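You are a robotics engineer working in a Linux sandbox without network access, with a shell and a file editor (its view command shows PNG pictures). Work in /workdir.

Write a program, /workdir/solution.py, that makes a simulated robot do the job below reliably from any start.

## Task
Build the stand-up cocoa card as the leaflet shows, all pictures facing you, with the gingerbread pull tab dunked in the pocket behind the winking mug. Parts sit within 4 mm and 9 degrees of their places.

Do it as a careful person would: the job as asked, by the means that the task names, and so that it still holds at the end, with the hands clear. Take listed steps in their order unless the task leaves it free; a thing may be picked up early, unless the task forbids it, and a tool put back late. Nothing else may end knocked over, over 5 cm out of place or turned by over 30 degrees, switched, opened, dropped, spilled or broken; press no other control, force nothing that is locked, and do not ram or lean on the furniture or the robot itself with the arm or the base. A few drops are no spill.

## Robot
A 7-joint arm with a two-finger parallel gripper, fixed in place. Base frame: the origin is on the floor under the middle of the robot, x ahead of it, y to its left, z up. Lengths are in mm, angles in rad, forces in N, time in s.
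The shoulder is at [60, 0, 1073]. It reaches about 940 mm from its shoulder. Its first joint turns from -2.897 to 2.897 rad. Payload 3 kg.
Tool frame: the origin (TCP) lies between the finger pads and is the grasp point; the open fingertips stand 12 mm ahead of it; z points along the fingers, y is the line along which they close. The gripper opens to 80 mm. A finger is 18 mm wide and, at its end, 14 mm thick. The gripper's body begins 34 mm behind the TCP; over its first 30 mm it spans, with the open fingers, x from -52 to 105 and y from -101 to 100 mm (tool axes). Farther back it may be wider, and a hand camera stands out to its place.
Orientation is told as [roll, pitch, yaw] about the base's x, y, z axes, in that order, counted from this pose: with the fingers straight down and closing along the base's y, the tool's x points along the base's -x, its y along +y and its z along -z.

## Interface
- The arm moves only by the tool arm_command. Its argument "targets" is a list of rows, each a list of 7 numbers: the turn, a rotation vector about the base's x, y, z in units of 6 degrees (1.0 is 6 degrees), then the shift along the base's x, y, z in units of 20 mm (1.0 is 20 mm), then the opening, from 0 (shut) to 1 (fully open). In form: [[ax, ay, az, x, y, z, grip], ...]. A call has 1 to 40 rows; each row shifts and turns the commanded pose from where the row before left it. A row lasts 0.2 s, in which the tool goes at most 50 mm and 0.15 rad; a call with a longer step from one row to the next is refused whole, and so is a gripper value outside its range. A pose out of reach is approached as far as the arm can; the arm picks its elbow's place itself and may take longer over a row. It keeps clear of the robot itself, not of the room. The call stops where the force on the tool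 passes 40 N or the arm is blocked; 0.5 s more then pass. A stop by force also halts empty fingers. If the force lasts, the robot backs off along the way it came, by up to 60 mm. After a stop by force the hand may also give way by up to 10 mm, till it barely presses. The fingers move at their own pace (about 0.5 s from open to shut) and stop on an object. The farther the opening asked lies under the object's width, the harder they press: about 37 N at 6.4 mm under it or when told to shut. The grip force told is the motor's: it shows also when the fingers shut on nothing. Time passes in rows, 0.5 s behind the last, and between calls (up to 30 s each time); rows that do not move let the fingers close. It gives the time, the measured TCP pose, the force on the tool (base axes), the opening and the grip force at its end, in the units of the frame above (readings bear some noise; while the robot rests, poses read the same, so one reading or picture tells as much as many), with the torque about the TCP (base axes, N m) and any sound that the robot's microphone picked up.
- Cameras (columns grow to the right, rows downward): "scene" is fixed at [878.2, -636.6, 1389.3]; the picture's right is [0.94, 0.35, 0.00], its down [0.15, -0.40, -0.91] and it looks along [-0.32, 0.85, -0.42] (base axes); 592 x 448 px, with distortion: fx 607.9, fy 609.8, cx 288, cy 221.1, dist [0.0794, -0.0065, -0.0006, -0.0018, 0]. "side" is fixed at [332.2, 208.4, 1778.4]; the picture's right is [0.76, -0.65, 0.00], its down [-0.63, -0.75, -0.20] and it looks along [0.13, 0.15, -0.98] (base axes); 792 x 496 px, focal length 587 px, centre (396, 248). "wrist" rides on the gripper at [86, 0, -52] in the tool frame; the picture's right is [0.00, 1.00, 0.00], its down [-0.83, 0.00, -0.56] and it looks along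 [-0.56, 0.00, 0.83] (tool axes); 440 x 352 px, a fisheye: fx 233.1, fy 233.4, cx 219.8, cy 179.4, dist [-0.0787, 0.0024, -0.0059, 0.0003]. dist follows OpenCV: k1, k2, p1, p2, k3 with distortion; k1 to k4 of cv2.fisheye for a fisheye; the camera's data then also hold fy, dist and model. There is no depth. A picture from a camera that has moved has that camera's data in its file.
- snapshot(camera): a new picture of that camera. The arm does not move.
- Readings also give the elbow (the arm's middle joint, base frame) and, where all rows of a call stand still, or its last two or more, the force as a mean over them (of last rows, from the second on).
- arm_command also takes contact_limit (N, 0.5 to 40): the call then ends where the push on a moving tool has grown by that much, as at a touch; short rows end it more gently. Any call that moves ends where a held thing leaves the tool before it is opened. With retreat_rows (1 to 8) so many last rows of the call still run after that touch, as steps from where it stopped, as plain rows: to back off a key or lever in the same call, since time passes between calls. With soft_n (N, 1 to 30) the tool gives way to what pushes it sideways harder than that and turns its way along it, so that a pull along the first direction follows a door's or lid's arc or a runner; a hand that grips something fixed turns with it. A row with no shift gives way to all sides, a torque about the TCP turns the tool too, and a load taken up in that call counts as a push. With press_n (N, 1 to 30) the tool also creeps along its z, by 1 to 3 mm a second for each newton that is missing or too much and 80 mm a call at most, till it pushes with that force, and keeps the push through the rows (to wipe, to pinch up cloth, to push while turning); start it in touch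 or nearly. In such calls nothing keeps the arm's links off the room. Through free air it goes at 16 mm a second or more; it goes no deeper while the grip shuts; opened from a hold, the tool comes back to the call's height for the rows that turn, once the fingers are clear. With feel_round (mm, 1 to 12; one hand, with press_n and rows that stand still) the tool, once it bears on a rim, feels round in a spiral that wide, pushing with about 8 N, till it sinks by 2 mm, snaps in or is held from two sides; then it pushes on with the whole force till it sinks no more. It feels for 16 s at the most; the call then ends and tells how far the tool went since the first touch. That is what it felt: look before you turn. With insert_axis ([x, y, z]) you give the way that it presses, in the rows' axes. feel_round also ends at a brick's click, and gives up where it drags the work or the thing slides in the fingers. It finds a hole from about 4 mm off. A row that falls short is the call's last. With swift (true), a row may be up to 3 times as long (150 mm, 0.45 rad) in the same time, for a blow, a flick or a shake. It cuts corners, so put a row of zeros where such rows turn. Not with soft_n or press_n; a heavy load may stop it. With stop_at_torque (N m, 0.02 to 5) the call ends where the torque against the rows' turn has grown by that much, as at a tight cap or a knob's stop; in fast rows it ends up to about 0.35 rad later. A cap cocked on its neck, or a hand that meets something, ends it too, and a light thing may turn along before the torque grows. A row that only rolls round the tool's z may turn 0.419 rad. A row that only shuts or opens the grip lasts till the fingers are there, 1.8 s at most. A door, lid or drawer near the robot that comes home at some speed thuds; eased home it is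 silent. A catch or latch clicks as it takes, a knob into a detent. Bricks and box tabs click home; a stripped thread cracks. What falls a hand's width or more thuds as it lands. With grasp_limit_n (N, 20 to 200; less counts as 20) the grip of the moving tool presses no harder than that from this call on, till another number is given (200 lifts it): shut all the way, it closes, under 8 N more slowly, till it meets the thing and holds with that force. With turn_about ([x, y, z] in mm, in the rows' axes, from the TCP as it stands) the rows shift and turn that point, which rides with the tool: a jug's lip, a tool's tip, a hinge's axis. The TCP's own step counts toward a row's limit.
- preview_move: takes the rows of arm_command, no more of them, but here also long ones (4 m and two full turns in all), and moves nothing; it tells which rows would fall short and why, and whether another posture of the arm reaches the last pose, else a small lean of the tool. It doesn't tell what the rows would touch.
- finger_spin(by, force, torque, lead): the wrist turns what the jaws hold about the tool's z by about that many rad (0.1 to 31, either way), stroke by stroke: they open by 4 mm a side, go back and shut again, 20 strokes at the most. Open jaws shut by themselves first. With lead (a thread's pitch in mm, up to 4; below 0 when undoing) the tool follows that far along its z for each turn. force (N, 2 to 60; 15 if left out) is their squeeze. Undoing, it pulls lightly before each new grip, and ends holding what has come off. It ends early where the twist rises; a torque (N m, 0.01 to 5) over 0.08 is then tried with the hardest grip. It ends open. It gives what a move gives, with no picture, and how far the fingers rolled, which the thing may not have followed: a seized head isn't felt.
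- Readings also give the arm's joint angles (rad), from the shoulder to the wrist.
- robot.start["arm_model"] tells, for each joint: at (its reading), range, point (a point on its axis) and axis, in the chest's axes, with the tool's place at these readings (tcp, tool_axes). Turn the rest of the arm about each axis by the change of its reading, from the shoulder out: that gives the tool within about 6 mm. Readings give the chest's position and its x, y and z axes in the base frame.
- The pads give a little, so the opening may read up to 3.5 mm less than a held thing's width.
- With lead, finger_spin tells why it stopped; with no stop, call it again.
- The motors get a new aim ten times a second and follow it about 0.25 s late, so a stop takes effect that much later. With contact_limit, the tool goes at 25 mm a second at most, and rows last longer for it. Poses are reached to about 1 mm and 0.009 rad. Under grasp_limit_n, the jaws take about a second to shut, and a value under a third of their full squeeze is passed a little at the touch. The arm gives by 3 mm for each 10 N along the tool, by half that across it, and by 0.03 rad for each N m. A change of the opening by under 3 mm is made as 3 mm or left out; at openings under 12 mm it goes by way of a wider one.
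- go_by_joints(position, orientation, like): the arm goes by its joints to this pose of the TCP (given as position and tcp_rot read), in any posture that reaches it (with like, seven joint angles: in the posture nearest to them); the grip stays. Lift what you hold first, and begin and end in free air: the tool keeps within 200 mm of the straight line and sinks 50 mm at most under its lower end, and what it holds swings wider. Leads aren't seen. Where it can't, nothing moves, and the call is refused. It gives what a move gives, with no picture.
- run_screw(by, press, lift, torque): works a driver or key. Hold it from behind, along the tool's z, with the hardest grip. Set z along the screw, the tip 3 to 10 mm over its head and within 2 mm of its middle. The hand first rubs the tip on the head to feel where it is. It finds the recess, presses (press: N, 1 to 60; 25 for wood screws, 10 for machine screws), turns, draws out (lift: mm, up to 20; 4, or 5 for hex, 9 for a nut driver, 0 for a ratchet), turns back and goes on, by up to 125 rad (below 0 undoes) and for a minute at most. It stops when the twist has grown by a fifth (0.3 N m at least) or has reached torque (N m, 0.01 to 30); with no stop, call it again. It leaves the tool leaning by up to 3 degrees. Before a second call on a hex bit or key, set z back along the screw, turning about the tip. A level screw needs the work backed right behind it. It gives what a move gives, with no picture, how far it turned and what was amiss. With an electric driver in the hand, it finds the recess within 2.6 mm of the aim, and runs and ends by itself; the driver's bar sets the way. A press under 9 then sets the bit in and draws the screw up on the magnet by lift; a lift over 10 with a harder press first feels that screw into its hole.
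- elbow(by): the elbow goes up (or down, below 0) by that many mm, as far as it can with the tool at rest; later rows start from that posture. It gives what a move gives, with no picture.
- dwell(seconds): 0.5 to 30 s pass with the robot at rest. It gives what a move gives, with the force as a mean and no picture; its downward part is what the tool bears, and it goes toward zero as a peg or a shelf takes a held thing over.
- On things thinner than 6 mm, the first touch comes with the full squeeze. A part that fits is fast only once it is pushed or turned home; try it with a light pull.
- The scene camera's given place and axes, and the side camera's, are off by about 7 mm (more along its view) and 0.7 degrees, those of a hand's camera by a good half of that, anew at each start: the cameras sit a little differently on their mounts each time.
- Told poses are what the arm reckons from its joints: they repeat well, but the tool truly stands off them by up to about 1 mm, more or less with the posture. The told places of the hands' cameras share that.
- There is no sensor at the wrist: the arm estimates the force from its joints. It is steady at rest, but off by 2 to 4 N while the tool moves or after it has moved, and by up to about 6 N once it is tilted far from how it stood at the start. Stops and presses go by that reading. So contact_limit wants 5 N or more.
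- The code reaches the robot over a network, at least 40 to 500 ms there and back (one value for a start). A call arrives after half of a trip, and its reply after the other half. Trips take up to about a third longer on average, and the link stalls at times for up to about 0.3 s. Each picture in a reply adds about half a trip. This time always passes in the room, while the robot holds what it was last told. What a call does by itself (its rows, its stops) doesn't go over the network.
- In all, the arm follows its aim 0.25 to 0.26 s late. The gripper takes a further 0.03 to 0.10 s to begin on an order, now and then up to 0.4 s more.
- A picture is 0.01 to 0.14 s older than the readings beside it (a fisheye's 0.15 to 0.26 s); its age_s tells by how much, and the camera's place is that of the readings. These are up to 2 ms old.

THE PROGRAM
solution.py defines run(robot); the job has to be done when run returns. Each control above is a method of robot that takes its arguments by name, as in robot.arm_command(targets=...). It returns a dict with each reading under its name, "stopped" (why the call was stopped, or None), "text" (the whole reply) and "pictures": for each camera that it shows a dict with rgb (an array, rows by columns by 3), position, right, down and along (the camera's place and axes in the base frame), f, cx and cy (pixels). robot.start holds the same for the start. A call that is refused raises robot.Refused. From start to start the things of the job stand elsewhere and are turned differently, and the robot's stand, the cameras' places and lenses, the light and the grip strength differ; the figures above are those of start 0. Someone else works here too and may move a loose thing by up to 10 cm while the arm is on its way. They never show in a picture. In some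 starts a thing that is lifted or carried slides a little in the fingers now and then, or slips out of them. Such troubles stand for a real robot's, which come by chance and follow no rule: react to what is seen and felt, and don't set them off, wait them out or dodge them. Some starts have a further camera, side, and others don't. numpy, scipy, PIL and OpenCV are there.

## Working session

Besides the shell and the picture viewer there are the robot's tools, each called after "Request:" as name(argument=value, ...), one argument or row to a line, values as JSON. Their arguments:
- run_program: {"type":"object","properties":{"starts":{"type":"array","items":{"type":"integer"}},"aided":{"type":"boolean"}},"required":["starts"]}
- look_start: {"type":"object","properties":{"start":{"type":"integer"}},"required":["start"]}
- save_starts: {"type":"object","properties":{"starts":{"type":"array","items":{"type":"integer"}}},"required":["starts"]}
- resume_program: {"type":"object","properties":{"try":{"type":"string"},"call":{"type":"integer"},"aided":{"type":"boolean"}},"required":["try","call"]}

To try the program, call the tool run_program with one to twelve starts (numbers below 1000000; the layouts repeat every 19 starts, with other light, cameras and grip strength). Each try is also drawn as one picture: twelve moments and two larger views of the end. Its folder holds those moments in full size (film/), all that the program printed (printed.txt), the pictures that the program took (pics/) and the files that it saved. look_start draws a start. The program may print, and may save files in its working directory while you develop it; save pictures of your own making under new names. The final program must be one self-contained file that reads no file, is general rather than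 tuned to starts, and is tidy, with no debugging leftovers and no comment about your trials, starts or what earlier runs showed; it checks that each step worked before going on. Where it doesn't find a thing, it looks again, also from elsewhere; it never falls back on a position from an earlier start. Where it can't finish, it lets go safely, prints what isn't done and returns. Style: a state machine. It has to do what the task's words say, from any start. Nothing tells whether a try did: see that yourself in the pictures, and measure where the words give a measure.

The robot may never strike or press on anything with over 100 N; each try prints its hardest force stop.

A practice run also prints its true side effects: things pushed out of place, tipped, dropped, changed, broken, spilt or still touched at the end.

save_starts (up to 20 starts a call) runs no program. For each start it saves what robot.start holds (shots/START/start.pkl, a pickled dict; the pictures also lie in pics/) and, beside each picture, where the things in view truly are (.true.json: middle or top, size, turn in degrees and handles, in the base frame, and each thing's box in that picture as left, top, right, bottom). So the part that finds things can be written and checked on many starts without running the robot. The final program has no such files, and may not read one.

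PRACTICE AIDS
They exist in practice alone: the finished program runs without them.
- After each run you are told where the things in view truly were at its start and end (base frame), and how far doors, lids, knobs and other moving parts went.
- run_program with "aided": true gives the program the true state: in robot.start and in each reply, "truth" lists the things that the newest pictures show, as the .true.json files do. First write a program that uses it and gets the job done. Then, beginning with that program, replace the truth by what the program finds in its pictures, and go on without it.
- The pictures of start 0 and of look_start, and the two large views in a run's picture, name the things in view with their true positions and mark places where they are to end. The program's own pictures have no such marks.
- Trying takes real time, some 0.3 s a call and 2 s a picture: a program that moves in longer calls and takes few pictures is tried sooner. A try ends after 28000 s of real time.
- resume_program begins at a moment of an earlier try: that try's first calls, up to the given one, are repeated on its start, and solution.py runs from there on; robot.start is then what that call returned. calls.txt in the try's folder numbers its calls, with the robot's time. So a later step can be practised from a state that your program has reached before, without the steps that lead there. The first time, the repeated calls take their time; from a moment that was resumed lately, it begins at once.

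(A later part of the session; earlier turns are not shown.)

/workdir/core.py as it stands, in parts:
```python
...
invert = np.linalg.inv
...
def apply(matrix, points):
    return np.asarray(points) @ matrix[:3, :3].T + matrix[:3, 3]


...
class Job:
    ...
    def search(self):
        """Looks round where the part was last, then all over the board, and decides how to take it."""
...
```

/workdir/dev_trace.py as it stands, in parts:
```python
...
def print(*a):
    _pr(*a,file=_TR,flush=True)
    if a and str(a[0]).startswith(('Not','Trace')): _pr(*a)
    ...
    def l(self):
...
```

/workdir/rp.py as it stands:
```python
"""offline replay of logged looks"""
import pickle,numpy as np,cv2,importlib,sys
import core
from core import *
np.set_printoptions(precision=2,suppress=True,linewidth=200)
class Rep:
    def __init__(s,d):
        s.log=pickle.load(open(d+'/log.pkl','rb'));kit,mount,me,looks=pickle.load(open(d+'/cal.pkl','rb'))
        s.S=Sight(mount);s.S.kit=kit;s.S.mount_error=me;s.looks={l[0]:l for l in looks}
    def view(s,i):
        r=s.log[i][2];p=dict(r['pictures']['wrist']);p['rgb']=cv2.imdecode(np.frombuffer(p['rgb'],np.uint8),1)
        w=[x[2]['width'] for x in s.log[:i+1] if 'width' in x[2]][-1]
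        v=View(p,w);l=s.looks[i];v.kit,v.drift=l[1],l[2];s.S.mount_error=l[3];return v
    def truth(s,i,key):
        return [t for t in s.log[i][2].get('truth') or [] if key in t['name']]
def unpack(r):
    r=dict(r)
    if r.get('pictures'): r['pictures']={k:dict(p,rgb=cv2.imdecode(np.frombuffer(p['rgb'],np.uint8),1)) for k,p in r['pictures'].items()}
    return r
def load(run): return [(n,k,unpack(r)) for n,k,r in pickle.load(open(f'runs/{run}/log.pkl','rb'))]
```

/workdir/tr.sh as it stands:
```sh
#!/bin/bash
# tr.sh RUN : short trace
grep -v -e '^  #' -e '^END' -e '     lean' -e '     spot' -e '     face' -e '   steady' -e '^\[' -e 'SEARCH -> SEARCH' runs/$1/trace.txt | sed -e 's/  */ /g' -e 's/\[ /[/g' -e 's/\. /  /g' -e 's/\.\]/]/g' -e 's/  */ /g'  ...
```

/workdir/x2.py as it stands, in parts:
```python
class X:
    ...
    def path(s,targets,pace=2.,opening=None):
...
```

```bash
cd /workdir && cat src/g_plan.py
```

```text
# --------------------------------------------------------------------------------------------
# Planning grips and ways
# --------------------------------------------------------------------------------------------

@dataclass
class Grip:
    hold: np.ndarray    # the tool's pose in the part's frame
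    take_lean: float    # how the part leans as it is drawn out
    put_lean: float     # and as it is put in


@dataclass
class Stroke:
    """A move of the fingertips: they come down at the first of the poses and go through the others."""
    poses: list
    press: bool = True      # whether they press on the thing, or push it from the side
    force: float = 20.0     # the most that they may push with
    opening: float = 0.0
    exact: bool = False     # whether each pose has to be met closely


def taking_opening(part, lean):
    """An opening that goes round the part however it rocks, for a grip at this lean."""
    askew = abs(lean if part.loose is None else lean - part.lean)
    return min(part.thickness + 7 + 2 * (part.height - part.pivot) * np.radians(6 + askew), 80)


class Room:
    """What the hand has to keep clear of, and how far the arm reaches; in the kit's frame."""

    def __init__(self, arm, kit, parts):
        self.arm, self.kit = arm, kit
        tops = [mesh(np.linspace(left, right, int((right - left) / 6) + 2),
                     np.linspace(front, back, int((back - front) / 6) + 2), [top]).reshape(-1, 3)
                for left, right, front, back, _, top in FIXTURES]
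        self.points = np.vstack(tops + [apply(part.pose, part.points()) for part in parts])

    def slack(self, tool):
        return self.arm.slack(self.kit @ tool)

    def reachable(self, tool):
        """The pose, leaned towards the robot about the fingertips if it's too far as it is."""
        for lean in range(0, 31):
            leaned = pose(tool[:3, 3], turn("x", lean) @ tool[:3, :3])
            if self.slack(leaned) > 7:
                break
        return leaned

    def clearance(self, frame, blocks):
        """How far blocks, given in a frame, stay from everything."""
        corners = apply(frame, blocks[:, list(itertools.product((0, 1), (2, 3), (4, 5)))])
        points = apply(invert(frame), self.points)
        for axis in (2, 0, 1):
            points = points[(points[:, axis] > blocks[:, 2 * axis].min() - 13)
                            & (points[:, axis] < blocks[:, 2 * axis + 1].max() + 13)]
        return min(gap(points, blocks) - 1, (corners[..., 2] - np.minimum(ground(corners), 0)).min(), 12)

    def hand_clearance(self, tool, opening, astride=False):
        """Astride lets something other than the part stand between the fingers."""
        between = [] if astride else [(-9, 9, -opening / 2, opening / 2, -7, 12)]
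        return self.clearance(tool, np.vstack([hand_blocks(opening)] + between))

    def way(self, start, end, opening, lowest, part=None, hold=None):
        """Poses to go up to, across to and down to, with the hand and the part that it holds."""
        def clear(tool):
            if part is not None:
                low, high = part.bounds
                block = [low[0], high[0], *part.faces, part.lowest - 6.5, high[1]]
                if self.clearance(tool @ invert(hold), np.array([block])) < 10:
                    return False
            return self.hand_clearance(tool, opening) > 10

        count = int(np.linalg.norm((end - start)[:3, 3]) / 15) + 8
        for height in max(start[2, 3], end[2, 3], lowest) + np.arange(0, 250, 10):
            up, over = (self.reachable(shifted(tool, (0, 0, height - tool[2, 3]))) for tool in (start, end))
            if all(clear(blend(up, over, share)) for share in np.linspace(0, 1, count)):
                break
        return [up, over, end]

    def plan_grip(self, part, goal):
        """The best grip that takes the part from where it stands to the goal, or None."""
        def strain(tool, opening):
            slack = min(self.slack(tool), self.slack(shifted(tool, (0, 0, part.sunk + 10))))
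            clearance = self.hand_clearance(tool, opening, part.rides) if slack > 4 else 0
            if clearance < 1 or not -225 < hand_yaw(tool) < 35:
                return np.inf
            return 3 * (max(14 - slack, 0) / 10) ** 2 + 3 * (max(4.5 - clearance, 0) / 3.5) ** 2

        def best_lean(hold, choices):
            best = np.inf, 0.0
            for cost, lean, where, opening in choices:
                if cost < best[0]:
                    best = min(best, (cost + strain(where @ hold, opening), lean))
            return best

        leans = [((lean / 4) ** 2, lean) for lean in np.arange(part.most_lean + 0.1)]
        puts = [(cost, lean, part.pose_at(goal, lean), part.thickness + 8) for cost, lean in leans]
        if part.loose is not None:
            leans = [((by / 12) ** 2, part.lean + by) for by in (0, 5, -5, 10, -10, 17, -17, 24, -24)
                     if abs(part.lean + by) <= max(abs(part.lean), 12)]
        takes = [(cost, lean, part.stance(lean), taking_opening(part, lean)) for cost, lean in leans]
        best_cost, best = 14.0, None
        own = part.rim()
        for cost, hold in grip_choices(part):
            if cost >= best_cost:
                break
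            if gap(apply(invert(hold), own), hand_blocks(0)[-3:]) < 4:
                continue
            taking, take_lean = best_lean(hold, takes)
            if cost + taking < best_cost:
                putting, put_lean = best_lean(hold, puts)
                if cost + taking + putting < best_cost:
                    best_cost, best = cost + taking + putting, Grip(hold, take_lean, put_lean)
        return best

    def may_stroke(self, tool, opening=0.0):
        """Whether the hand has room and reach at a pose where its fingertips are close to things."""
        tips = apply(tool, FINGERTIPS + np.sign(FINGERTIPS) * (2.5, 2.5 + opening / 2, 0))
        blocks = hand_blocks(opening)
        blocks[:2, 5] -= 5
        return ((tips[:, 2] > ground(tips) - 0.5).all() and self.slack(shifted(tool, 25 * UP)) > 4
                and self.clearance(tool, blocks) > 2.5)

    def free_length(self, tool, way, most):
        """How far, up to the most, the shut hand can go along a way."""
        lengths = np.linspace(0, most, int(most / 8) + 2)
        free = list(itertools.takewhile(lambda length: self.may_stroke(shifted(tool, way * length)), lengths))
        return max(free, default=0.0)

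    def plan_draw(self, part):
        """A pull behind a card rack that draws the board nearer at the part's end; or None."""
        spots = [np.array([u, back + 15, 4]) for left, right, _, back, _, _ in CARD_RACKS
                 for u in np.arange(left + 15, right - 10, 20)]
        spots.sort(key=lambda spot: abs(spot[0] - part.foot[0]))
        for spot, (_, rotation) in itertools.product(spots, HAND_TURNS):
            start = touching(spot, rotation)
            if self.may_stroke(start):
                return Stroke([start, shifted(start, (0, -45, 0))], press=False, force=25)
        return None

    def plan_topple(self, part):
        """A push that lays a steep part down, or else takes it off what it leans on; or None."""
        points = apply(part.pose, part.spread(3))
        high, low = points[:, 2].max() - 7, points[:, 2].min() + 5
        across = unit(part.pose[:3, 1] * (1, 1, 0))
        along = np.cross(across, UP)
        wanted = unit(np.r_[CLEARING, 0] - part.foot) / 2 - (0, 1, 0)
        for axis, level in ((across, high), (along, high), (along, (high + low) / 2), (along, low)):
            band = points[np.abs(points[:, 2] - level - 4) < 6]
            spot = np.r_[band[:, :2].mean(axis=0), level]
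            ways = sorted((axis, -axis), key=lambda way: -way @ wanted)
            for way, (_, rotation) in itertools.product(ways, HAND_TURNS):
                if way @ part.pose[:3, 2] > 0.3:
                    continue    # that would only push it against what it leans on
                tool = touching(spot, rotation)
                behind = 5 - ((points[points[:, 2] > level - 2] - spot) @ way).min()
                jutting = (tool[:3, 3] - spot) @ way + np.abs(way @ rotation) @ (9, 14, 4)
                start = shifted(tool, -way * (jutting + behind))
                length = behind + min(((points - spot) @ way).max() + 14, 50)
                if self.free_length(start, way, length) == length:
                    return Stroke([start, shifted(start, way * length)], press=False, force=6)
        return None

    def plan_drag(self, part, shift, step=2):
        """A stroke that presses on a lying part and takes it as far along a shift as can be; or None.

        The part isn't drawn against anything that stands higher than it lies by more than the step.
        """
        points = apply(part.pose, part.spread(3))
        things = self.points[self.points[:, 2] > ground(self.points) + 1]
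        near = cKDTree(np.vstack([things, (0, 0, 1000)]))

        def slides(way, length):
            moved = points + way * length
            rising = ground(moved) > np.maximum(points[:, 2] + step, ground(points))
            return not rising.any() and near.query(moved)[0].min() > min(near.query(points)[0].min() - 1, 3)

        def gain(way, length):
            return np.linalg.norm(shift) - np.linalg.norm(shift - way * length)

        ways = []
        for way in [unit(shift)] + [turn("z", angle)[:, 0] for angle in range(0, 360, 30)]:
            lengths = np.linspace(0, way @ shift, 30) if way @ shift > 0 else []
            free = list(itertools.takewhile(lambda length: slides(way, length), lengths))
            ways.append((way, max(free, default=0.0)))
        turns = sorted(((cost + unsteadiness(rotation, part.pose[:3, 1]), rotation) for cost, rotation in HAND_TURNS),
                       key=lambda choice: choice[0])
        best_worth, best = min(np.linalg.norm(shift) / 8, 3), None
        for way, most in sorted(ways, key=lambda item: -gain(*item))[:4]:
            for (doubt, spot), (cost, rotation) in itertools.product(pressing_spots(part, way * most), turns):
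                if gain(way, most) / (1 + doubt + cost) > best_worth:
                    start = pressing(touching(spot, rotation), points, part.thickness)
                    length = self.free_length(start, way, most)
                    if gain(way, length) / (1 + doubt + cost) > best_worth:
                        best_worth, best = gain(way, length) / (1 + doubt + cost), (start, way * length)
        return best and self.follow_ground(*best, points, part.thickness)

    def follow_ground(self, start, shift, points, thickness):
        """A drag that sinks as the part under it does, and ends soon after that drops off an edge."""
        poses, dropped = [start], 0
        for by in np.linspace(0 * shift, shift, int(np.linalg.norm(shift) / 4) + 2)[1:]:
            level = shifted(start, by + (poses[-1] - start)[2, 3] * UP)
            tool = pressing(level, points + by, thickness)
            dropped += dropped > 0 or (level - tool)[2, 3] > 3.2
            tool = level if dropped else tool
            if dropped > 3 or not self.may_stroke(tool):
                break
            poses.append(tool)
        bends = np.abs(np.diff([tool[2, 3] for tool in poses], 2)) > 0.05
        return Stroke([start] + list(itertools.compress(poses[1:-1], bends)) + poses[-1:])

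    def plan_roll(self, part):
        """Strokes that stand a part up on the table, if it lies before the board's edge with its top away.

        They push it halfway over the edge, tip it there, and push its foot against the board's side.
        The paths are those of the fingertips' edge: how far behind the board's edge, and how high.
        """
        def stroke(side, *path):
            poses = [hand_pose((u, BOARD[2] + back + 9 * side, FINGERTIP + height), yaw=-90) for back, height in path]
            return Stroke(poses, press=False, opening=60, exact=True)

        u, v, z = apply(part.pose, part.middle)
        behind = v - BOARD[2] + part.height / 2 + 4 + 44 * abs(part.pose[0, 2])
        low = BOARD[4] + 1.7
        strokes = [stroke(1, (behind, 2), (12, 2), (10, 2), (12, 2)),
                   stroke(-1, (-6.5, 9), (-7.3, 2), (-7.5, -8), (-11, -8)),
                   stroke(-1, (-26, low), (-8, low), (-11, low))]
        ready = part.pose[1, 2] > 0.95 and z < part.thickness and abs(u) < 85 and v > BOARD[2] + 3
        return strokes if ready and self.may_stroke(strokes[0].poses[0], 60) else []

    def plan_twist(self, part, shift, angle, widest):
        """A stroke with a finger on each end of a flat part, or the widest opening, that turns it; or None."""
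        low, high = part.bounds
        length, axis = max((high[0] - low[0], 0), (high[1] - part.lowest, 2))
        opening = np.clip(length - 22, 14, widest)
        middle = apply(part.pose, part.middle + (0, np.mean(part.faces), 0)) + UP * (FINGERTIP + part.thickness / 2)
        along = np.degrees(np.arctan2(*part.pose[1::-1, axis])) - 90
        yaws = [yaw for yaw in along + np.arange(-2, 2) * 180 if -215 < yaw < 25]
        twists = [(yaw, np.clip(yaw + by, -215, 25) - yaw, by) for yaw in yaws
                  for by in np.array([angle, angle - np.sign(angle) * 360]) / 0.83]    # it lags behind
        for yaw, twist, _ in sorted(twists, key=lambda item: abs(item[2] - item[1]) + abs(item[2]) / 10):
            poses = [hand_pose(middle + shift * share, yaw=yaw + twist * share) for share in np.linspace(0, 1, 13)]
            if all(self.may_stroke(tool, opening) for tool in poses):
                return Stroke(poses[::4], opening=opening)
        return None


# The ways to hold the hand for a stroke, each with a cost.
HAND_TURNS = sorted((((abs(lean - 2) + abs(tilt - 1)) / 100 + abs(yaw + 80) / 1000,
                      hand_pose((0, 0, 0), tilt, lean, yaw)[:3, :3])
                     for yaw in (-90, 0, -180) for lean in (0, 15, 24, 33, -15) for tilt in (0, 15, -15)),
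                    key=lambda choice: choice[0])


def unsteadiness(rotation, normal):
    """The cost of pressing on a face other than by the pads' edge; flat fingertips slip and chatter."""
    pitch, roll, _ = np.abs(normal @ rotation)
    return 3 * max(0.25 - pitch, 0) + roll


def pressing(tool, points, thickness):
    """The pose, raised or lowered till the fingertips press a part with these points on the ground."""
    borne = points[points[:, 1] > APRON[2]] - tool[:3, 3]
    corners = FINGERTIPS @ tool[:3, :3].T
    # The unknowns are the two slopes and the height of the part's underside, and the tool's height.
    rows = np.vstack([np.insert(-borne[:, :2], [2, 2], (-1, 0), axis=1),
                      np.insert(corners[:, :2], [2, 2], (1, -1), axis=1)])
    limits = np.r_[-ground(borne + tool[:3, 3]), corners[:, 2] - thickness]
    height = linprog((0, 0, 0, 1), rows, limits, bounds=[(-1, 1), (-1, 1), (-50, 100), (-50, 100)]).fun
    return shifted(tool, (height - tool[2, 3]) * UP)


def pressing_spots(part, shift):
    """Lists (doubt, point) on a lying part to drag it by: first where it is wide and borne, and trails."""
    own = part.spread(3)
    points = apply(part.pose, own)
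    around = np.linalg.norm(own[:, None] - own, axis=2) < 7
    doubts = (2 * (1 - around.sum(axis=1) / around.sum(axis=1).max()) + points @ unit(shift) / 60
              + np.abs(points[:, 2] - ground(points)) / 8 - points[:, 2] / 30)
    doubts[points[:, 1] + min(shift[1], 0) < APRON[2] + 5] = np.inf
    chosen = []
    for k in np.argsort(doubts):
        if doubts[k] < doubts.min() + 1.5 and all(np.linalg.norm(own[k] - own[j]) > 7 for j in chosen):
            chosen.append(k)
    return [(doubts[k] - doubts.min(), points[k]) for k in chosen[:7]]


def grip_choices(part):
    """Lists (cost, tool's pose in the part's frame): first those that hold well and stand straight."""
    low, high = part.bounds
    across = np.linspace(low[0] - 4, high[0] + 4, min(int((high[0] - low[0]) / 3) + 3, 25))
    places = mesh(across, np.arange(high[1] - 15, high[1] + 7, 1.0)).reshape(-1, 2)
    pad = mesh(np.arange(-7.5, 7.6, 1.5), [0], np.arange(-5, 11.1, 1.6)).reshape(-1, 3)
    choices = []
    for tilt in (0, 6, -6, 12, -12, 18, 24, 30, 36, 43, 50):
        spots = places[:, None] + apply(hand_pose((0, 0, 0), tilt), pad)[:, ::2]
        area, area_if_slid = (2.4 * part.covers(spots + (0, slide), part.pocket).sum(axis=1) for slide in (0, 7))
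        costs = (5 * np.maximum(1 - area / 170, 0) + 3 * np.maximum(1 - area_if_slid / 110, 0)
                 + abs(tilt) / 20 + np.abs(places[:, 0]) / 60 + (high[1] - places[:, 1]) / 100)
        tips = places[:, 1] + apply(hand_pose((0, 0, 0), tilt), [(-9, 0, 12), (9, 0, 12)])[:, 2].min()
        fit = (area > 45) & (tips > 5)
        choices += [(cost, hand_pose((u, np.mean(part.faces), z), tilt))
                    for cost, (u, z) in zip(costs[fit], places[fit])]
    return sorted(choices, key=lambda choice: choice[0])
```

```bash
cd /workdir && cat src/e_stray.py; sed -n 275,400p src/h_job.py
```

```text
# --------------------------------------------------------------------------------------------
# Finding a part that lies loose, in any pose
# --------------------------------------------------------------------------------------------

def tones(rgb):
    """Colours as (share of red, share of green, logarithm of brightness)."""
    return np.concatenate([shares(rgb + 4), np.log(rgb.sum(axis=-1, keepdims=True) + 15)], axis=-1)


class Scene:
    """Views round a spot, with how odd each pixel's colour is for what should show there."""
    LOW, BIN, BINS = np.array([0.05, 0.05, 2.5]), np.array([0.01, 0.01, 0.15]), (80, 60, 30)

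    def __init__(self, sight, views, standing):
        self.views = views
        self.cameras = [invert(sight.camera(view)) for view in views]
        self.maps = []
        for view in views:
            tone, (zones, free) = tones(view.rgb), self._expected(sight, view, standing)
            usual = np.max([self._usualness(tone, zones == zone, free) for zone in range(1, 5)], axis=0)
            oddness = np.clip(-np.log(usual / 30 + 1e-9), -0.7, 4) * (zones > 0)
            self.maps.append(np.dstack([tone, oddness, free]).astype(np.float32) * free[..., None])

    def _usualness(self, tone, zone, free):
        """How common each pixel's tone is in a zone's own colour and its shadows; 0 off the zone."""
        bins = np.clip((tone - self.LOW) // self.BIN, 0, np.subtract(self.BINS, 1)).astype(int)
        counts, sample = np.zeros(self.BINS), zone & free
        if sample.any():
            off = tone[sample] - np.median(tone[sample], axis=0)
            hue = np.linalg.norm(off[:, :2], axis=1)
            own = hue < 3 * np.median(hue) + 0.01 + 0.1 * np.maximum(-off[:, 2], 0)
            np.add.at(counts, tuple(bins[sample][own].T), 1)
        density = gaussian_filter(counts, 0.8) / (counts.sum() + 100) / self.BIN.prod()
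        return density[tuple(np.moveaxis(bins, -1, 0))] * cv2.dilate(zone.astype(np.uint8), np.ones((5, 5)))

    @staticmethod
    def _expected(sight, view, standing):
        """Which of (room, table, board, wood, base) each pixel should show, and where nothing hides it."""
        def paint(picture, to_camera, corners, value, margin=0):
            rim = np.vstack([np.linspace(a, b, 12) for a, b in zip(corners, np.roll(corners, -1, axis=0))])
            pixels = [np.round(view.pixels(apply(to_camera, rim))).astype(np.int32)]
            cv2.fillPoly(picture, pixels, value)
            cv2.polylines(picture, pixels, True, value, 2 * margin + 1)

        def paint_blocks(picture, to_camera, blocks, value, margin=0):
            for left, right, front, back, bottom, top in blocks:
                for z in np.linspace(bottom, top, int((top - bottom) / 2) + 2):
                    paint(picture, to_camera, [(left, front, z), (right, front, z), (right, back, z),
                                               (left, back, z)], value, margin)

        camera = invert(sight.camera(view))
        zones, hid = np.zeros((2,) + view.rgb.shape[:2], np.uint8)
        for zone, blocks in enumerate(([APRON], [BOARD], FIXTURES[len(TIERS):], TIERS), 1):
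            paint_blocks(zones, camera, blocks, zone)
        for part in standing:
            for v in part.faces:
                paint(hid, camera @ part.pose, np.insert(np.array(part.outline, float), 1, v, axis=1), 1, 3)
        paint_blocks(hid, invert(sight.eye), hand_blocks(view.opening)[:-1], 1, 3)
        everywhere = mesh(*map(np.arange, zones.shape))[..., ::-1]
        return zones, view.shows(everywhere) & (hid == 0)

    def sample(self, k, points, blur=0):
        """(Tones, oddness, whether free to see) of a view at a two-dimensional array of points."""
        pixels = self.views[k].pixels(apply(self.cameras[k], points)).astype(np.float32)
        found = np.dstack([cv2.remap(np.ascontiguousarray(layers), pixels, None, cv2.INTER_LINEAR)
                           for layers in (self.maps[k][..., :3], self.maps[k][..., 3:])])
        return found[..., :3] / np.maximum(found[..., 4:], 1e-3), found[..., 3], found[..., 4]

    def odd_spots(self, near, reach, count=4):
        """The middles of the largest lumps of space that look odd from all sides."""
        span = np.arange(-reach, reach + 1, 3)
        cells = mesh(near[0] + span, near[1] + span, np.arange(-10, 100, 3))
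        flat = cells.reshape(len(span), -1, 3)
        _, oddness, free = zip(*(self.sample(k, flat) for k in range(len(self.views))))
        agreed = np.clip(np.where(np.array(free) > 0.9, oddness, 4).min(axis=0), 0, 3) * (np.sum(free, axis=0) > 1.9)
        above = cells[..., 2] - ground(cells)
        weights = (above > 0) / (1 + (above / 50) ** 2)
        lumps = gaussian_filter(agreed.reshape(above.shape) * weights, 2.5, mode="constant")
        spots = []
        for _ in range(count):
            spots.append(cells[np.unravel_index(lumps.argmax(), lumps.shape)])
            lumps[np.linalg.norm(cells - spots[-1], axis=-1) < 25] = 0
        return spots


class Looks:
    """How a part looks from its front and from its back: tones at points all over it."""

    def __init__(self, part, spacing, strictness):
        points = part.spread(spacing)
        telling = points[~part.solid(2 * part.middle - points)]     # which way round it lies; these count more
        points = np.vstack([points] + [telling] * int(0.1 * len(points) / max(len(telling), 4)))
        picture = cv2.GaussianBlur(part.face[0], None, max(spacing / 4, 0.4) / GRAIN)
        cells = np.round((np.maximum(points[:, ::2], (-np.inf, 2)) - (part.bounds[0][0], 0)) / GRAIN).astype(int)
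        self.front = tones(picture[cells[:, 0], cells[:, 1]])
        self.back = np.tile(np.r_[COLOURS["pale"], np.percentile(self.front[:, 2], 85)], (len(points), 1))
        self.on_tab = points[:, 2] < 0
        if part.host is None:
            self.front[self.on_tab] = self.back[0]
        thick = part.covers(points[:, ::2], part.pocket) if part.pocket else np.ones(len(points), bool)
        if part.pocket:
            self.back[thick] = np.r_[COLOURS["red"], np.median(self.front[:, 2])]
        self.points = points - part.middle
        self.depth = thick * (part.thickness - 2)
        self.tolerance = np.array([0.05, 0.04, 0.35 / strictness])

    def evidence(self, scene, places, rotations):
        """How well the views bear out the part's middle being at each pose, and how much they'd see of it."""
        fronts = self.points @ rotations.transpose(0, 2, 1) + places[:, None]
        backs = fronts + self.depth[:, None] * rotations[:, None, :, 1]
        above = np.minimum(fronts[..., 2], backs[..., 2]) - ground(fronts)
        slotted = self.on_tab & (above < -1) & (fronts[..., 2] > 2) & (rotations[:, 2:, 2] > 0.95)
        total = shown = 0
        for k, camera in enumerate(scene.cameras):
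            way = invert(camera)[:3, 3] - places
            facing = -(way * rotations[:, :, 1]).sum(axis=1) / np.linalg.norm(way, axis=1)
            from_front, weight = facing[:, None, None] > 0, (np.abs(facing) + 0.05) / len(scene.cameras)
            seen, oddness, free = scene.sample(k, np.where(from_front, fronts, backs))
            oddness, free = oddness * ~slotted, free * ~slotted
            off = seen - np.where(from_front, self.front, self.back)
            lighting = (off[..., 2] * free).sum(axis=1) / (free.sum(axis=1) + 1e-3)
            off[..., 2] -= np.clip(lighting, -0.5, 1.3)[:, None]
            unlike = np.minimum(off ** 2 @ self.tolerance ** -2 / 2, 3)
            total, shown = total + (oddness - unlike * free).mean(axis=1) * weight, shown + free.mean(axis=1) * weight
        sunk, afloat = (np.maximum(0.5 - above, 0) * ~slotted).mean(axis=1), np.clip(above.min(axis=1) - 3, 0, 4)
        return total - sunk - 0.1 * afloat - 0.03 * np.clip(above.mean(axis=1), 0, 5), shown


def find_loose(scene, part, near, likely):
    """The pose of a loose part round a spot, and the evidence for it.

    Where the views leave it open which way round the part lies, the likely pose decides.
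    """
    chance = np.random.default_rng(0)

    def refine(looks, places, rotations, keep, spreads, tries=24):
        for spread in spreads:
            moves = chance.normal(size=(len(places), tries, 6)) * spread * chance.random((len(places), tries, 1))
            moves[:, 0] = 0
            swings = Rotation.from_rotvec(moves[..., 3:].reshape(-1, 3) / 20).as_matrix()
            places = (places[:, None] + moves[..., :3]).reshape(-1, 3)
            rotations = swings @ np.repeat(rotations, tries, axis=0)
            scores = looks.evidence(scene, places, rotations)[0] + 0.04 * (rotations * likely[:3, :3]).sum(axis=(1, 2))
            best = scores.reshape(-1, tries).argmax(axis=1) + tries * np.arange(len(moves))
            places, rotations, scores = places[best], rotations[best], scores[best]
        best = np.argsort(-scores)[:keep]
        return places[best], rotations[best]

    size = np.sqrt(len(part.spread(1)))
    rough, fine = Looks(part, size / 9, 1.0), Looks(part, size / 24, 1.6)
    starts = []
    for spot in scene.odd_spots(near, 110):
        rotations = Rotation.random(3000, random_state=chance).as_matrix()
        rotations[:600] = turn("x", chance.uniform(-100, 100, (600, 1))) @ likely[:3, :3]
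        there = chance.choice(rough.points, len(rotations)) * chance.uniform(0, 0.8, (len(rotations), 1))
        places = spot + chance.normal(0, 2, there.shape) - np.einsum("nij,nj->ni", rotations, there)
        best = np.argsort(-rough.evidence(scene, places, rotations)[0])[:30]
        starts.append((places[best], rotations[best]))
    places, rotations = refine(rough, *map(np.concatenate, zip(*starts)), 30, [6, 5, 4, 4, 3, 3])
    places, rotations = refine(rough, places, rotations, 3, [4, 3, 3, 2, 2, 2])
    flips = np.array([np.eye(3)] + [turn(axis, 180) for axis in "xyz"])
    places, rotations = np.repeat(places, 4, axis=0), (rotations[:, None] @ flips).reshape(-1, 3, 3)
    places, rotations = refine(fine, places, rotations, 4, np.geomspace(3, 1, 10))
    places, rotations = refine(fine, places, rotations, 1, np.geomspace(2, 0.3, 16))
    evidence, shown = fine.evidence(scene, places, rotations)
    return pose(places[0], rotations[0]) @ pose(-part.middle), (evidence[0] + 0.1) / (shown[0] + 0.1)


def find_table_edge(sight, views, u):
    """The v of the table's front edge near this u, or None if the views don't show it."""
    vs, steps = np.arange(BOARD[2] - 110, BOARD[2] - 15, GRAIN), []
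    points = mesh(u + np.r_[-70:-30:4, 34:74:4], vs, [BOARD[4]])[:, :, 0]
    for view in views:
        seen = sight.visible(view, points.reshape(-1, 3)).reshape(points.shape[:2])
        slope = gaussian_filter1d(np.log(sight.colours(view, points).sum(axis=2) + 30), 1 / GRAIN, axis=1, order=1)
        steps += [row * clear for row, clear in zip(np.abs(slope) / GRAIN, seen)]
    step = np.percentile(steps, 60, axis=0)
    return vs[0] + GRAIN * summit(step, step.argmax()) if step.max() > 0.04 else None


        self.drift = view.drift
        return view

    def look_from(self, tool, opening, backwards=(0, 0, 5)):
        """A view from a pose, or from as little farther back as leaves the hand room."""
        room = self.room()
        tool = room.reachable(tool)
        while room.hand_clearance(tool, opening) < 11:
            tool = room.reachable(shifted(tool, backwards))
        self.travel(tool, opening)
        return self.look()

    def look_from_front(self, u, v, z):
        return self.look_from(hand_pose((u, v - 15, z), lean=15, yaw=-90), 80, (0, -3, 5))

    def look_from_above(self, part):
        self.note_lean(self.look_from(hand_pose(part.foot + (-15, -8, part.height + 28)), 40), part)

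    def look_round(self, spot):
        """Views of a spot from four sides, from higher than the lost part could stand."""
        around = ground(np.add(spot[:2], mesh([-60, 0, 60], [-60, 0, 60]))).max()
        above = np.array([spot[0], max(spot[1], BOARD[2] - 20), around + self.part.height + 70])
        yaws = sorted((0, -60, -120, -180), reverse=bool(hand_yaw(self.here) > -90))
        return [self.look_from(hand_pose(above + 20 * turn("z", yaw)[:, 0], yaw=yaw), 80) for yaw in yaws]

    def note_lean(self, view, part):
        lean = None if part.rides or part.loose is not None else measure_lean(self.sight, view, part, self.cargo)
        if lean is not None:
            part.lean = lean
        if part.portrait is not None:
            learn_face(self.sight, part)
            part.portrait = None

    def misfit(self, view, part):
        """How far the part's print is off its place in a view from the front; None if not seen."""
        if part.rides:
            host = self.named[part.host]
            part.foot[1], part.lean = apply(host.pose, (0, 0.4, host.height - 6))[1], host.lean
        blocks = [other.block(other.pose) for other in self.standing(part)]
        (du, dz), score = match_face(self.sight, view, part, blocks)
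        misfit = np.array([du, 0, dz])
        return misfit if score > (0.35 if fits(misfit) else 0.55) else None

    def measure_misfit(self, part):
        """Looks how far the part is off its place: from the front, and if in doubt from elsewhere."""
        misfits = []
        for u, z in ((0, 0), (-25, 15), (25, 30)):
            view = self.look_from_front(*part.foot + (u, 0, z + part.height / 2 + 65))
            misfits.append(self.misfit(view, part))
            if fits(misfits[-1]):
                break
            self.look_from_above(self.named[part.host] if part.rides else part)
        return min((misfit for misfit in misfits if misfit is not None), key=np.linalg.norm, default=None)

    def to_brink(self):
        """For the lying part: the turn (degrees) and the shift that put its top over the table's edge.

        The wrist can lean far enough there only somewhat to the right of the robot.
        """
        part, lying = self.part, self.part.pose
        askew = np.degrees(np.arctan2(-lying[0, 2], -lying[1, 2]))
        if self.table_edge is None:
            return askew, None
        u, v, _ = apply(lying, part.middle)
        least = min(invert(self.sight.kit)[0, 3] + 130, 115)
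        overhang = min(0.68 * (part.height - part.spread(2)[:, 2].mean()), 20)
        top = apply(lying, part.handle)
        return askew, np.array([np.clip(u, least, 115 if v > -165 else 350) - u,
                                self.table_edge - overhang - top[1], 0])

    # ---- states --------------------------------------------------------------------------

    def locate(self):
        """Finds the kit roughly in wide views, then well from above."""
        sight, arm, first = self.sight, self.arm, not self.overviews
        before = self.attempt("finding the kit", 8)
        if before:
            up = shifted(arm.aim, (0, 0, max(arm.robot.start["position"][2] - arm.aim[2, 3], 0)))
            arm.move(up, pace=10)
            arm.move(pose(arm.shoulder) @ pose(rotation=turn("z", 12 * (-1) ** before))
                     @ pose(-arm.shoulder) @ up, rest=1)
        views = [arm.view(camera) for camera in arm.robot.start["pictures"]]
        sight.kit, _ = search_board(views, [view.told for view in views], (400, 0), 900,
                                    np.arange(600, 901, 20), np.arange(-180, 180, 5), 10)
        self.trim, self.drift, views = np.eye(4), np.zeros(6), []
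        for position, yaw in (((-190, -70, 230), -90), ((190, -90, 230), -90), ((-40, -70, 230), 0)):
            self.go(hand_pose(position, yaw=yaw), None if self.holding else 80 if yaw else 22, rest=1)
            views.append(arm.view())
        if first:
            sight.find_fingers(views)
        yaw = np.degrees(np.arctan2(sight.kit[1, 0], sight.kit[0, 0]))
        sight.kit, _ = search_board(views, [view.told @ nudge(sight.mount_error) for view in views],
                                    sight.kit[:2, 3], 60, sight.kit[2, 3] + np.arange(-60, 61, 5),
                                    yaw + np.arange(-6, 6.1, 1.5), 4)
        if not sight.fit_kit(views, (6, 4, 3, 2), CALIBRATING if first else FINDING_AGAIN):
            return State.LOCATE
        self.overviews = views
        return self.after_locating

    def survey(self):
        """Finds the parts that still stand in the racks."""
        def row(rack, z, offsets, back_off=0, height=112):
            u, v = np.mean(rack[:2]) + aside, np.mean(rack[2:4])
            return rack[0], rack[1], v, z, [self.look_from_front(u + du, v - back_off, height + abs(aside))
                                            for du in offsets]

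        banner = self.named["banner"]
        for aside in (0, 20, -20):
            groups = [([self.backdrop], [row(BACKDROP_RACK, BACKDROP_RACK[5], [0], 65, 150)]),
                      ([part for part in self.parts if not part.long],
                       [row(rack, rack[5], (-55, 55)) for rack in CARD_RACKS]),
                      ([banner], [row(BANNER_BLADE, BANNER_BLADE[5] - banner.sunk, [0], 20)])]
            views = [view for _, rows in groups for *_, row_views in rows for view in row_views]
            for view in views:
                view.drift = np.zeros(6)
            self.sight.fit_kit(self.overviews + views, (5, 4, 3, 2), CALIBRATING)
            for parts, rows in groups:
                find_parts(self.sight, rows, parts)
            if all(part.foot is not None for part in self.parts):
                break
        self.undone.update({part.name: "it wasn't found" for part in self.parts if part.foot is None})
        if self.backdrop in self.waiting:
            self.steady(self.backdrop, -5.0)    # leaning back, it is out of the hand's way
        return State.CHOOSE

    def choose(self):
```

```bash
cd /workdir && cat > t40.py <<'E'
import sys
from rp import *
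L=load(sys.argv[1])
for i,(n,k,r) in enumerate(L):
    if r.get('stopped') and ('40' in r['stopped'] or 'force' in r['stopped']) and 'contact' not in r['stopped']:
        print(i,r['stopped'][:300])
for i in map(int,sys.argv[2:]):
    n,k,r=L[i]; print(i,{a:b for a,b in k.items() if a!='targets'},np.round(k['targets'][0],3),len(k['targets']));print(r['text'][:700])
E
python3 t40.py 054_start14 114 115; sed -n 400,425p src/h_job.py; ./tr.sh 054_start14 2>/dev/null | head -30
```

```text
60 stopped in row 13: the force on the tool changed by as much as was asked; the commanded pose now lies on the row's line, as far along as the tool got
77 stopped in row 15: the force on the tool changed by as much as was asked; the commanded pose now lies on the row's line, as far along as the tool got
96 stopped in row 14: the force on the tool changed by as much as was asked; the commanded pose now lies on the row's line, as far along as the tool got
97 stopped in row 2: the force on the tool changed by as much as was asked; the commanded pose now lies on the row's line, as far along as the tool got
113 stopped in row 14: the force on the tool changed by as much as was asked; the commanded pose now lies on the row's line, as far along as the tool got
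115 stopped in row 3: the force on the tool passed its limit at 92 N (the readings are from after the stop); the commanded pose is now the measured one
131 stopped in row 15: the force on the tool changed by as much as was asked; the commanded pose now lies on the row's line, as far along as the tool got
151 stopped in row 13: the force on the tool changed by as much as was asked; the commanded pose now lies on the row's line, as far along as the tool got
171 stopped in row 16: the force on the tool changed by as much as was asked; the commanded pose now lies on the row's line, as far along as the tool got
192 stopped in row 16: the force on the tool changed by as much as was asked; the commanded pose now lies on the row's line, as far along as the tool got
209 stopped in row 6: the force on the tool changed by as much as was asked; the commanded pose now lies on the row's line, as far along as the tool got
226 stopped in row 20: the force on the tool changed by as much as was asked; the commanded pose now lies on the row's line, as far along as the tool got
243 stopped in row 20: the force on the tool changed by as much as was asked; the commanded pose now lies on the row's line, as far along as the tool got
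260 stopped in row 17: the force on the tool changed by as much as was asked; the commanded pose now lies on the row's line, as far along as the tool got
280 stopped in row 18: the force on the tool changed by as much as was asked; the commanded pose now lies on the row's line, as far along as the tool got
300 stopped in row 16: the force on the tool changed by as much as was asked; the commanded pose now lies on the row's line, as far along as the tool got
305 stopped in row 10: the force on the tool changed by as much as was asked; the commanded pose now lies on the row's line, as far along as the tool got
320 stopped in row 6: the force on the tool changed by as much as was asked; the commanded pose now lies on the row's line, as far along as the tool got
114 {'contact_limit': 20.0} [-0.02 -0.01  0.02 -0.01 -0.01 -0.07  0.44] 2
t: 209.7
position: [446.8, 267.3, 761.9]
tcp_rot: [-0.002, 0.007, 1.995]
contact_force: [-1.7, -3.1, 6.4]
wrist_torque: [0.49, -0.28, -0.01]
width: 35.6
finger_force: 0.1
joint angles: [0.456, 0.452, 0.11, 2.45, -0.227, 0.246, -1.218]
elbow: [245.9, 101.1, 1322.0]
joints allow a turn about the tool's z of: [4.189, -3.142]
chest position: [-0.2, 0.1, 1073.1]
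chest axes: [[1.0, 0.0, 0.0001], [0.0, 1.0, 0.0], [-0.0001, 0.0, 1.0]]
115 {'contact_limit': 20.0} [ 0.    0.    0.47 -0.01 -0.01  0.    0.44] 3
t: 210.8
position: [446.2, 266.2, 762.1]
tcp_rot: [0.0, 0.004, 2.032]
contact_force: [-0.8, -2.8, 5.9]
wrist_torque: [0.31, 0.15, 0.12]
width: 35.6
finger_force: 0.1
joint angles: [0.44, 0.45, 0.122, 2.452, -0.234, 0.248, -1.253]
elbow: [246.8, 99.1, 1322.1]
joints allow a turn about the tool's z of: [4.363, -2.967]
chest position: [-0.1, 0.1, 1073.1]
chest axes: [[1.0, 0.0, 0.0], [0.0, 1.0, 0.0], [0.0, 0.0, 1.0]]
stops so far: 1, the hardest at 92 N
stopped in row 3: the force on the tool passed its limit at 92 N (the readings are from after the stop); the commanded pose is now the measured one
    def choose(self):
        if not self.waiting:
            return State.INSPECT
        if self.shaken and self.backdrop in self.waiting[1:]:
            self.look_from_above(self.backdrop)
            self.straighten(self.backdrop, -5.0, 6)
        self.part, self.shaken = self.waiting[0], False
        self.goal = np.array(self.part.place, float)
        if self.part.host in self.undone:
            raise Stuck(f"the {self.part.host} is missing")
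        return State.SPOT

    def spot(self):
        part, (u, v, z), half = self.part, self.part.foot, self.part.shoulder
        view = self.look_from_front(u, v - half / 2, 108 + half / 3)
        find_parts(self.sight, [(u - half, u + half, v, z, [view])], [part])
        return State.TAKE if part.foot is not None else self.lose(pose((u, v, z)))

    def take(self):
        part, host = self.part, self.named.get(self.part.host)
        self.attempt(f"taking the {part.name}", 10)
        grip = self.grip = self.room(part, part.rides and host).plan_grip(part, self.goal)
        if grip is None:
            return State.DRAW_NEAR if part.loose is None else State.TOPPLE
        if not self.straddle(part, grip):
            return self.missed()
TOOK winking mug [-1.4 3.1 35 ] tilt 0 2.0 0.0 w 8.3 19.1
DROPPED winking mug -70 -14
! #46 winking mug CARRY -> SEARCH [44 -164 98]
FOUND #55 2.85 [56 -160 9] up [0.94 0.35 0.01] [-2.4 0 -4 ] yaw -69 tilt 90
STROKE press at [80 -157 21] by [-56 2 0] twist 0 yaw -90 lean 15
FOUND #72 2.89 [-0 -159 9] up [0.94 0.35 0 ] [2.4 -0.8 -3.9] yaw -70 tilt 90
STROKE press at [-0 -159 21] by [0 1 0] twist -133 yaw -70 lean 0
FOUND #91 2.93 [-1 -156 8] up [-0.36 -0.93 0 ] [3.1 1.2 -3.7] yaw 159 tilt 90
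! stopped #97  changed by
STROKE press at [-1 -156 21] by [1 -2 0] twist 26 yaw -21 lean 0
FOUND #107 2.94 [-0 -156 8] up [-0.36 -0.93 0 ] [-0.9 2.3 -3.7] yaw 159 tilt 90
! stopped #115  passed its limit at 92 N 
STROKE press at [-0 -156 21] by [0 -2 0] twist 25 yaw -21 lean 0
FOUND #125 2.92 [-1 -155 8] up [-0.31 -0.95 0 ] [-0.8 1.5 -3.8] yaw 162 tilt 90
STROKE press at [-1 -155 21] by [1 -3 0] twist 22 yaw -18 lean 0
FOUND #145 2.93 [-1 -158 8] up [0.05 -1 0 ] [-1.2 1.8 -3.7] yaw -177 tilt 90
STROKE press at [-10 -131 21] by [-0 -67 -1] twist 0 yaw -90 lean 15
FOUND #166 2.65 [1 -215 -1] up [0.06 -0.99 -0.14] [3 2.2 -2.4] yaw -176 tilt 98
STROKE press at [-0 -200 21] by [3 -14 -1] twist 0 yaw -90 lean -15
FOUND #184 2.18 [3 -223 -1] up [0.06 -0.99 -0.11] [2.6 1.9 -3.2] yaw -177 tilt 97
STROKE press at [-6 -208 10] by [0 -6 0] twist 0 yaw -90 lean -15
FOUND #204 1.99 [3 -225 -2] up [0.05 -1 0.01] [-1.5 1.8 -3.8] yaw -178 tilt 90
STROKE press at [3 -198 10] by [-0 -3 0] twist 0 yaw -90 lean 15
FOUND #221 1.99 [3 -225 -3] up [0.04 -1 0.02] [-1.6 1.8 -3.5] yaw -178 tilt 90
STROKE press at [-6 -199 10] by [-0 -4 0] twist 0 yaw -90 lean 15
FOUND #238 1.36 [4 -233 -3] up [0.04 -1 0.03] [3 1.6 -3.7] yaw -178 tilt 90
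STROKE press at [10 -227 10] by [0 5 0] twist 0 yaw -90 lean 15
FOUND #255 1.80 [4 -228 -3] up [0.04 -1 0.01] [2.9 1 -3.7] yaw -178 tilt 90
! #255 winking mug SEARCH -> SCOOP [26 -212 118]
! #266 winking mug SCOOP -> SEARCH [2 -278 -2]
```

```bash
cd /workdir && cat > t41.py <<'E'
import sys,glob,re,os
from rp import *
for d in sorted(glob.glob('runs/0[45]*_start*')):
    if not os.path.exists(d+'/log.pkl'): continue
    try: L=pickle.load(open(d+'/log.pkl','rb'))
    except Exception as e: continue
    nt=nd=0;out=[]
    for i,(n,k,r) in enumerate(L):
        if n!='arm_command': continue
        T=np.array(k['targets']);tw=np.abs(T[:,:3].sum(0)).max()*6
        if k.get('contact_limit')==20.0:
            if tw>2: nt+=1
            elif np.linalg.norm(T[:,3:5].sum(0))*20>2: nd+=1
        s=r.get('stopped') or ''
        m=re.search(r'limit at (\d+)',s)
        if m: out.append((i,int(m.group(1)),'twist' if tw>2 else 'drag',k.get('contact_limit'),round(float(np.degrees(np.hypot(*r['tcp_rot'][:2])))),round(r['width'])))
    if nt or nd or out: print(d[5:],nt,nd,out)
E
python3 t41.py; grep -n "def hand_pose" -A14 src/c_geom.py; grep -n "def touching" -A10 src/*.py; grep -n "FINGERTIP" src/c_geom.py; grep -n "def hand_blocks" -A16 src/*.py
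```

```text
043_start13 0 2 []
043_start16 0 3 []
043_start8 0 3 []
044_start13 0 30 []
044_start16 0 12 []
044_start8 16 8 [(301, 53, 'drag', 5, 0, 70), (303, 53, 'twist', 20.0, 0, 70), (358, 40, 'twist', 20.0, 0, 70)]
046_start104 3 25 []
048_start113 0 38 []
048_start114 9 22 []
048_start116 6 4 []
048_start117 0 0 [(203, 47, 'drag', None, 25, 0), (478, 44, 'drag', None, 15, 0)]
049_start13 0 3 []
049_start16 0 32 []
049_start8 0 15 []
053_start0 21 12 [(194, 40, 'twist', 20.0, 0, 20), (340, 40, 'drag', 20.0, 15, 0), (484, 40, 'drag', 20.0, 15, 3)]
053_start12 42 10 [(86, 40, 'twist', 20.0, 0, 17), (316, 40, 'twist', 20.0, 0, 21), (597, 40, 'twist', 20.0, 0, 22)]
053_start7 27 7 [(99, 40, 'twist', 20.0, 0, 22), (459, 40, 'twist', 20.0, 0, 21)]
054_start12 21 22 []
054_start14 7 11 [(115, 92, 'twist', 20.0, 0, 36)]
054_start7 6 14 [(135, 40, 'drag', 20.0, 15, 0), (475, 40, 'drag', None, 60, 3)]
48:def hand_pose(position, tilt=0.0, lean=0.0, yaw=0.0):
49-    """Fingers down and closing along v, the camera on the right (at yaw -90, in front).
50-
51-    Tilt swings the hand to the left of its fingertips, lean swings it towards the viewer.
52-    """
53-    return pose(position, turn("zyx", [yaw, -tilt, lean]) @ np.diag([1.0, -1.0, -1.0]))
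54-
55-
56-def hand_yaw(tool):
57-    """The hand's yaw, counted so that the middle of the wrist's range is at -90."""
58-    return (np.degrees(np.arctan2(tool[1, 0], tool[0, 0])) + 270) % 360 - 270
59-
60-
61-def touching(point, rotation):
62-    """The tool's pose that puts the lowest edge of the shut fingertips at a point."""
src/c_geom.py:61:def touching(point, rotation):
src/c_geom.py-62-    """The tool's pose that puts the lowest edge of the shut fingertips at a point."""
src/c_geom.py-63-    corners = FINGERTIPS @ rotation.T
src/c_geom.py-64-    return pose(point - corners[corners[:, 2] < corners[:, 2].min() + 1].mean(axis=0), rotation)
src/c_geom.py-65-
src/c_geom.py-66-
src/c_geom.py-67-def hand_blocks(opening):
src/c_geom.py-68-    """Blocks round the fingers, the body and the camera's housing, in the tool's frame."""
src/c_geom.py-69-    half = opening / 2
src/c_geom.py-70-    fingers = []
src/c_geom.py-71-    for x, inner, outer, back, front in ((9, 0, 14, -7, 12), (10, 0, 20, -14, -7),
7:FINGERTIP = 11.3    # how far the fingertips stand ahead of the tool's origin
8:FINGERTIPS = np.array([(x, y, FINGERTIP) for x in (-9, 9) for y in (-14, 14)])  # their corners, shut
63:    corners = FINGERTIPS @ rotation.T
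src/c_geom.py:67:def hand_blocks(opening):
src/c_geom.py-68-    """Blocks round the fingers, the body and the camera's housing, in the tool's frame."""
src/c_geom.py-69-    half = opening / 2
src/c_geom.py-70-    fingers = []
src/c_geom.py-71-    for x, inner, outer, back, front in ((9, 0, 14, -7, 12), (10, 0, 20, -14, -7),
src/c_geom.py-72-                                         (11, 8, 26, -34, -14)):
src/c_geom.py-73-        fingers += [(-x, x, half + inner, half + outer, back, front),
src/c_geom.py-74-                    (-x, x, -half - outer, -half - inner, back, front)]
src/c_geom.py-75-    body = [(-32, 32, -101, 101, -100, -34), (-52, 0, -40, 40, -130, -34)]
src/c_geom.py-76-    return np.array(fingers + body + [(30, 108, -25, 25, -100, -34)], float)
src/c_geom.py-77-
src/c_geom.py-78-
src/c_geom.py-79-def grown(blocks, by):
src/c_geom.py-80-    return np.reshape(blocks, (-1, 6)) + np.tile([-by, by], 3)
src/c_geom.py-81-
src/c_geom.py-82-
src/c_geom.py-83-def hidden(points, eye, blocks):
```

```bash
cd /workdir && cat > t42.py <<'E'
import sys,glob,re,os
from rp import *
for d in sys.argv[1:]:
    L=load(d);kit,mount,me,looks=pickle.load(open(f'runs/{d}/cal.pkl','rb'))
    print(d)
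    for i,(n,k,r) in enumerate(L):
        if n=='arm_command' and k.get('grasp_limit_n')==20 and np.degrees(np.hypot(*r['tcp_rot'][:2]))>45:
            _,kit,drift,me,name,hold=[l for l in looks if l[0]<=i][-1]
            P=lambda j:np.round(apply(invert(kit),L[j][2]['position']),1)
            print(' ',i,name[:7],P(i-1),'stop',[bool(L[j][2]['stopped']) for j in (i-3,i-2,i-1)],'w',r['width'],r['finger_force'],'F',np.round(np.array(r['contact_force'])@kit[:3,:3]),'next',[L[j][2].get('width') for j in (i+1,i+2,i+3)])
E
python3 t42.py 054_start12 054_start7 054_start14 053_start12 053_start0 053_start7 2>&1 | cut -c1-170
```

```text
054_start12
  158 winking [  51.2 -241.4   17.6] stop [True, False, False] w 5.7 23.8 F [ 1. -3. -1.] next [35.7, 35.7, 35.7]
  194 winking [  50.7 -241.4   17.9] stop [True, False, False] w 6.1 21.0 F [-0. -4. -2.] next [35.7, 35.7, 35.7]
  247 winking [  50.4 -241.7   14.8] stop [True, False, False] w 8.0 18.8 F [-1.  1. -2.] next [8.0, 8.0, 8.0]
  308 winking [  49.6 -241.5   16.7] stop [True, False, False] w 6.1 19.0 F [ 1. -5.  2.] next [35.7, 35.7, 35.7]
  344 winking [  52.9 -241.3   17. ] stop [True, False, False] w 6.1 20.2 F [-1. -3. -1.] next [35.7, 35.7, 35.7]
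  364 winking [  54.5 -242.    17.6] stop [True, False, False] w 1.9 25.3 F [-0.  0.  1.] next [35.7, 35.7, 35.7]
  384 winking [  52.8 -242.5   17.7] stop [True, False, False] w 6.1 21.9 F [-0. -2. -1.] next [36.1, 36.1, 36.1]
  403 winking [  52.5 -239.1   18.1] stop [False, False, False] w 8.0 18.7 F [ 0. -4. -2.] next [8.0, 8.0, 8.0]
  536 winking [  44.5 -241.3   16.7] stop [True, False, False] w 6.1 21.4 F [ 0. -2. -1.] next [35.7, 35.7, 35.7]
  576 winking [  48.5 -242.7   18.8] stop [True, False, False] w 1.9 23.5 F [ 0.  0. -1.] next [35.7, 35.7, 35.7]
  596 winking [  45.7 -242.6   19.2] stop [True, False, False] w 6.1 19.7 F [ 0. -3. -2.] next [36.1, 36.1, 36.1]
  616 winking [  45.8 -242.9   18.2] stop [True, False, False] w 6.1 20.9 F [-0. -2. -1.] next [36.1, 36.1, 36.1]
  636 winking [  47.1 -242.1   18.7] stop [True, False, False] w 1.9 25.3 F [ 1. -1. -2.] next [35.7, 35.7, 35.7]
  656 winking [  43.4 -243.    17.6] stop [True, False, False] w 6.1 21.6 F [ 1. -1. -1.] next [36.1, 36.1, 36.1]
  676 winking [  46.1 -242.4   16.9] stop [True, False, False] w 6.1 22.9 F [-0. -2. -1.] next [35.7, 35.7, 35.7]
  713 winking [  46.5 -242.3   18.2] stop [True, False, False] w 6.1 19.3 F [ 0. -2. -1.] next [36.1, 36.1, 36.1]
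  752 winking [  46.  -242.5   16.3] stop [True, False, False] w 6.1 21.8 F [-1. -3. -0.] next [35.7, 35.7, 35.7]
  789 winking [  49.9 -243.    17.4] stop [True, False, False] w 6.1 22.1 F [ 0. -3. -0.] next [35.7, 35.7, 35.7]
  808 winking [  49.4 -238.9   18.5] stop [False, False, False] w 8.0 18.6 F [-0. -3. -0.] next [8.0, 8.0, 8.0]
054_start7
  204 winking [  -0.8 -243.    16.6] stop [True, False, False] w 5.6 22.6 F [-3. -3. -0.] next [35.6, 35.6, 35.6]
  258 winking [   0.3 -242.8   18.1] stop [True, False, False] w 6.0 22.1 F [-1. -1.  0.] next [36.0, 36.0, 36.0]
  278 winking [  -0.2 -244.6   18.4] stop [True, False, False] w 2.0 23.1 F [-3.  2. -2.] next [36.0, 36.0, 36.0]
  298 winking [  -0.3 -244.9   18. ] stop [True, False, False] w 2.0 22.9 F [-5.  1. -2.] next [36.0, 36.0, 36.0]
  318 winking [  -0.3 -244.4   15.9] stop [True, False, False] w 2.0 23.0 F [-3.  2.  1.] next [36.0, 36.0, 36.0]
  338 winking [   0.4 -244.6   17.1] stop [True, False, False] w 2.0 22.6 F [-3.  3. -2.] next [36.0, 36.0, 36.0]
  358 winking [  -0.6 -245.5   18.5] stop [True, False, False] w 2.0 23.3 F [-3.  1. -2.] next [36.0, 36.0, 36.0]
  378 winking [  -0.  -245.3   18.5] stop [True, False, False] w 2.0 23.0 F [-2.  1. -2.] next [36.0, 36.0, 36.0]
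  398 winking [   0.7 -245.3   18.3] stop [True, False, False] w 2.0 23.3 F [-3.  0. -3.] next [36.0, 36.0, 36.0]
  435 winking [  -0.8 -245.    17.9] stop [True, False, False] w 2.0 22.9 F [-4.  2. -3.] next [36.0, 36.0, 36.0]
  455 winking [  -2.5 -243.7   19. ] stop [True, False, False] w 6.4 25.7 F [-2.  0. -0.] next [36.0, 36.4, 36.0]
  475 winking [  -0.3 -244.9   14.8] stop [True, False, False] w 3.2 1.8 F [-3.  4.  1.] next [36.4, 36.4, 36.4]
054_start14
  263 winking [   2.3 -243.3   17. ] stop [True, False, False] w 1.9 23.5 F [ 4. -1.  5.] next [35.9, 36.1, 35.9]
  283 winking [   1.1 -242.9   18.4] stop [True, False, False] w 6.1 19.0 F [ 4. -1.  2.] next [36.1, 36.1, 36.1]
  303 winking [   1.2 -245.9   18.4] stop [True, False, False] w 1.8 19.2 F [ 4. -1.  5.] next [35.8, 35.8, 35.8]
  323 winking [  -0.4 -267.    17.6] stop [True, False, False] w 0.2 0.1 F [3. 1. 1.] next [36.2, 36.2, 36.2]
053_start12
  669 winking [  57.7 -239.7   19.5] stop [False, False, False] w 6.1 23.6 F [ 1. -5. -0.] next [35.7, 35.7, 35.7]
  704 winking [  55.6 -240.7   20. ] stop [False, False, False] w 6.5 23.8 F [-0. -2.  1.] next [5.7, 5.7, 80.2]
053_start0
  520 winking [  95.9 -239.9   18.3] stop [False, False, False] w 8.1 24.7 F [ 3. -6.  0.] next [7.8, 7.8, 7.8]
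053_start7
  517 winking [   1.6 -245.4   17.7] stop [True, False, False] w 8.0 26.4 F [-3.  3.  2.] next [8.0, 8.0, 8.0]
```

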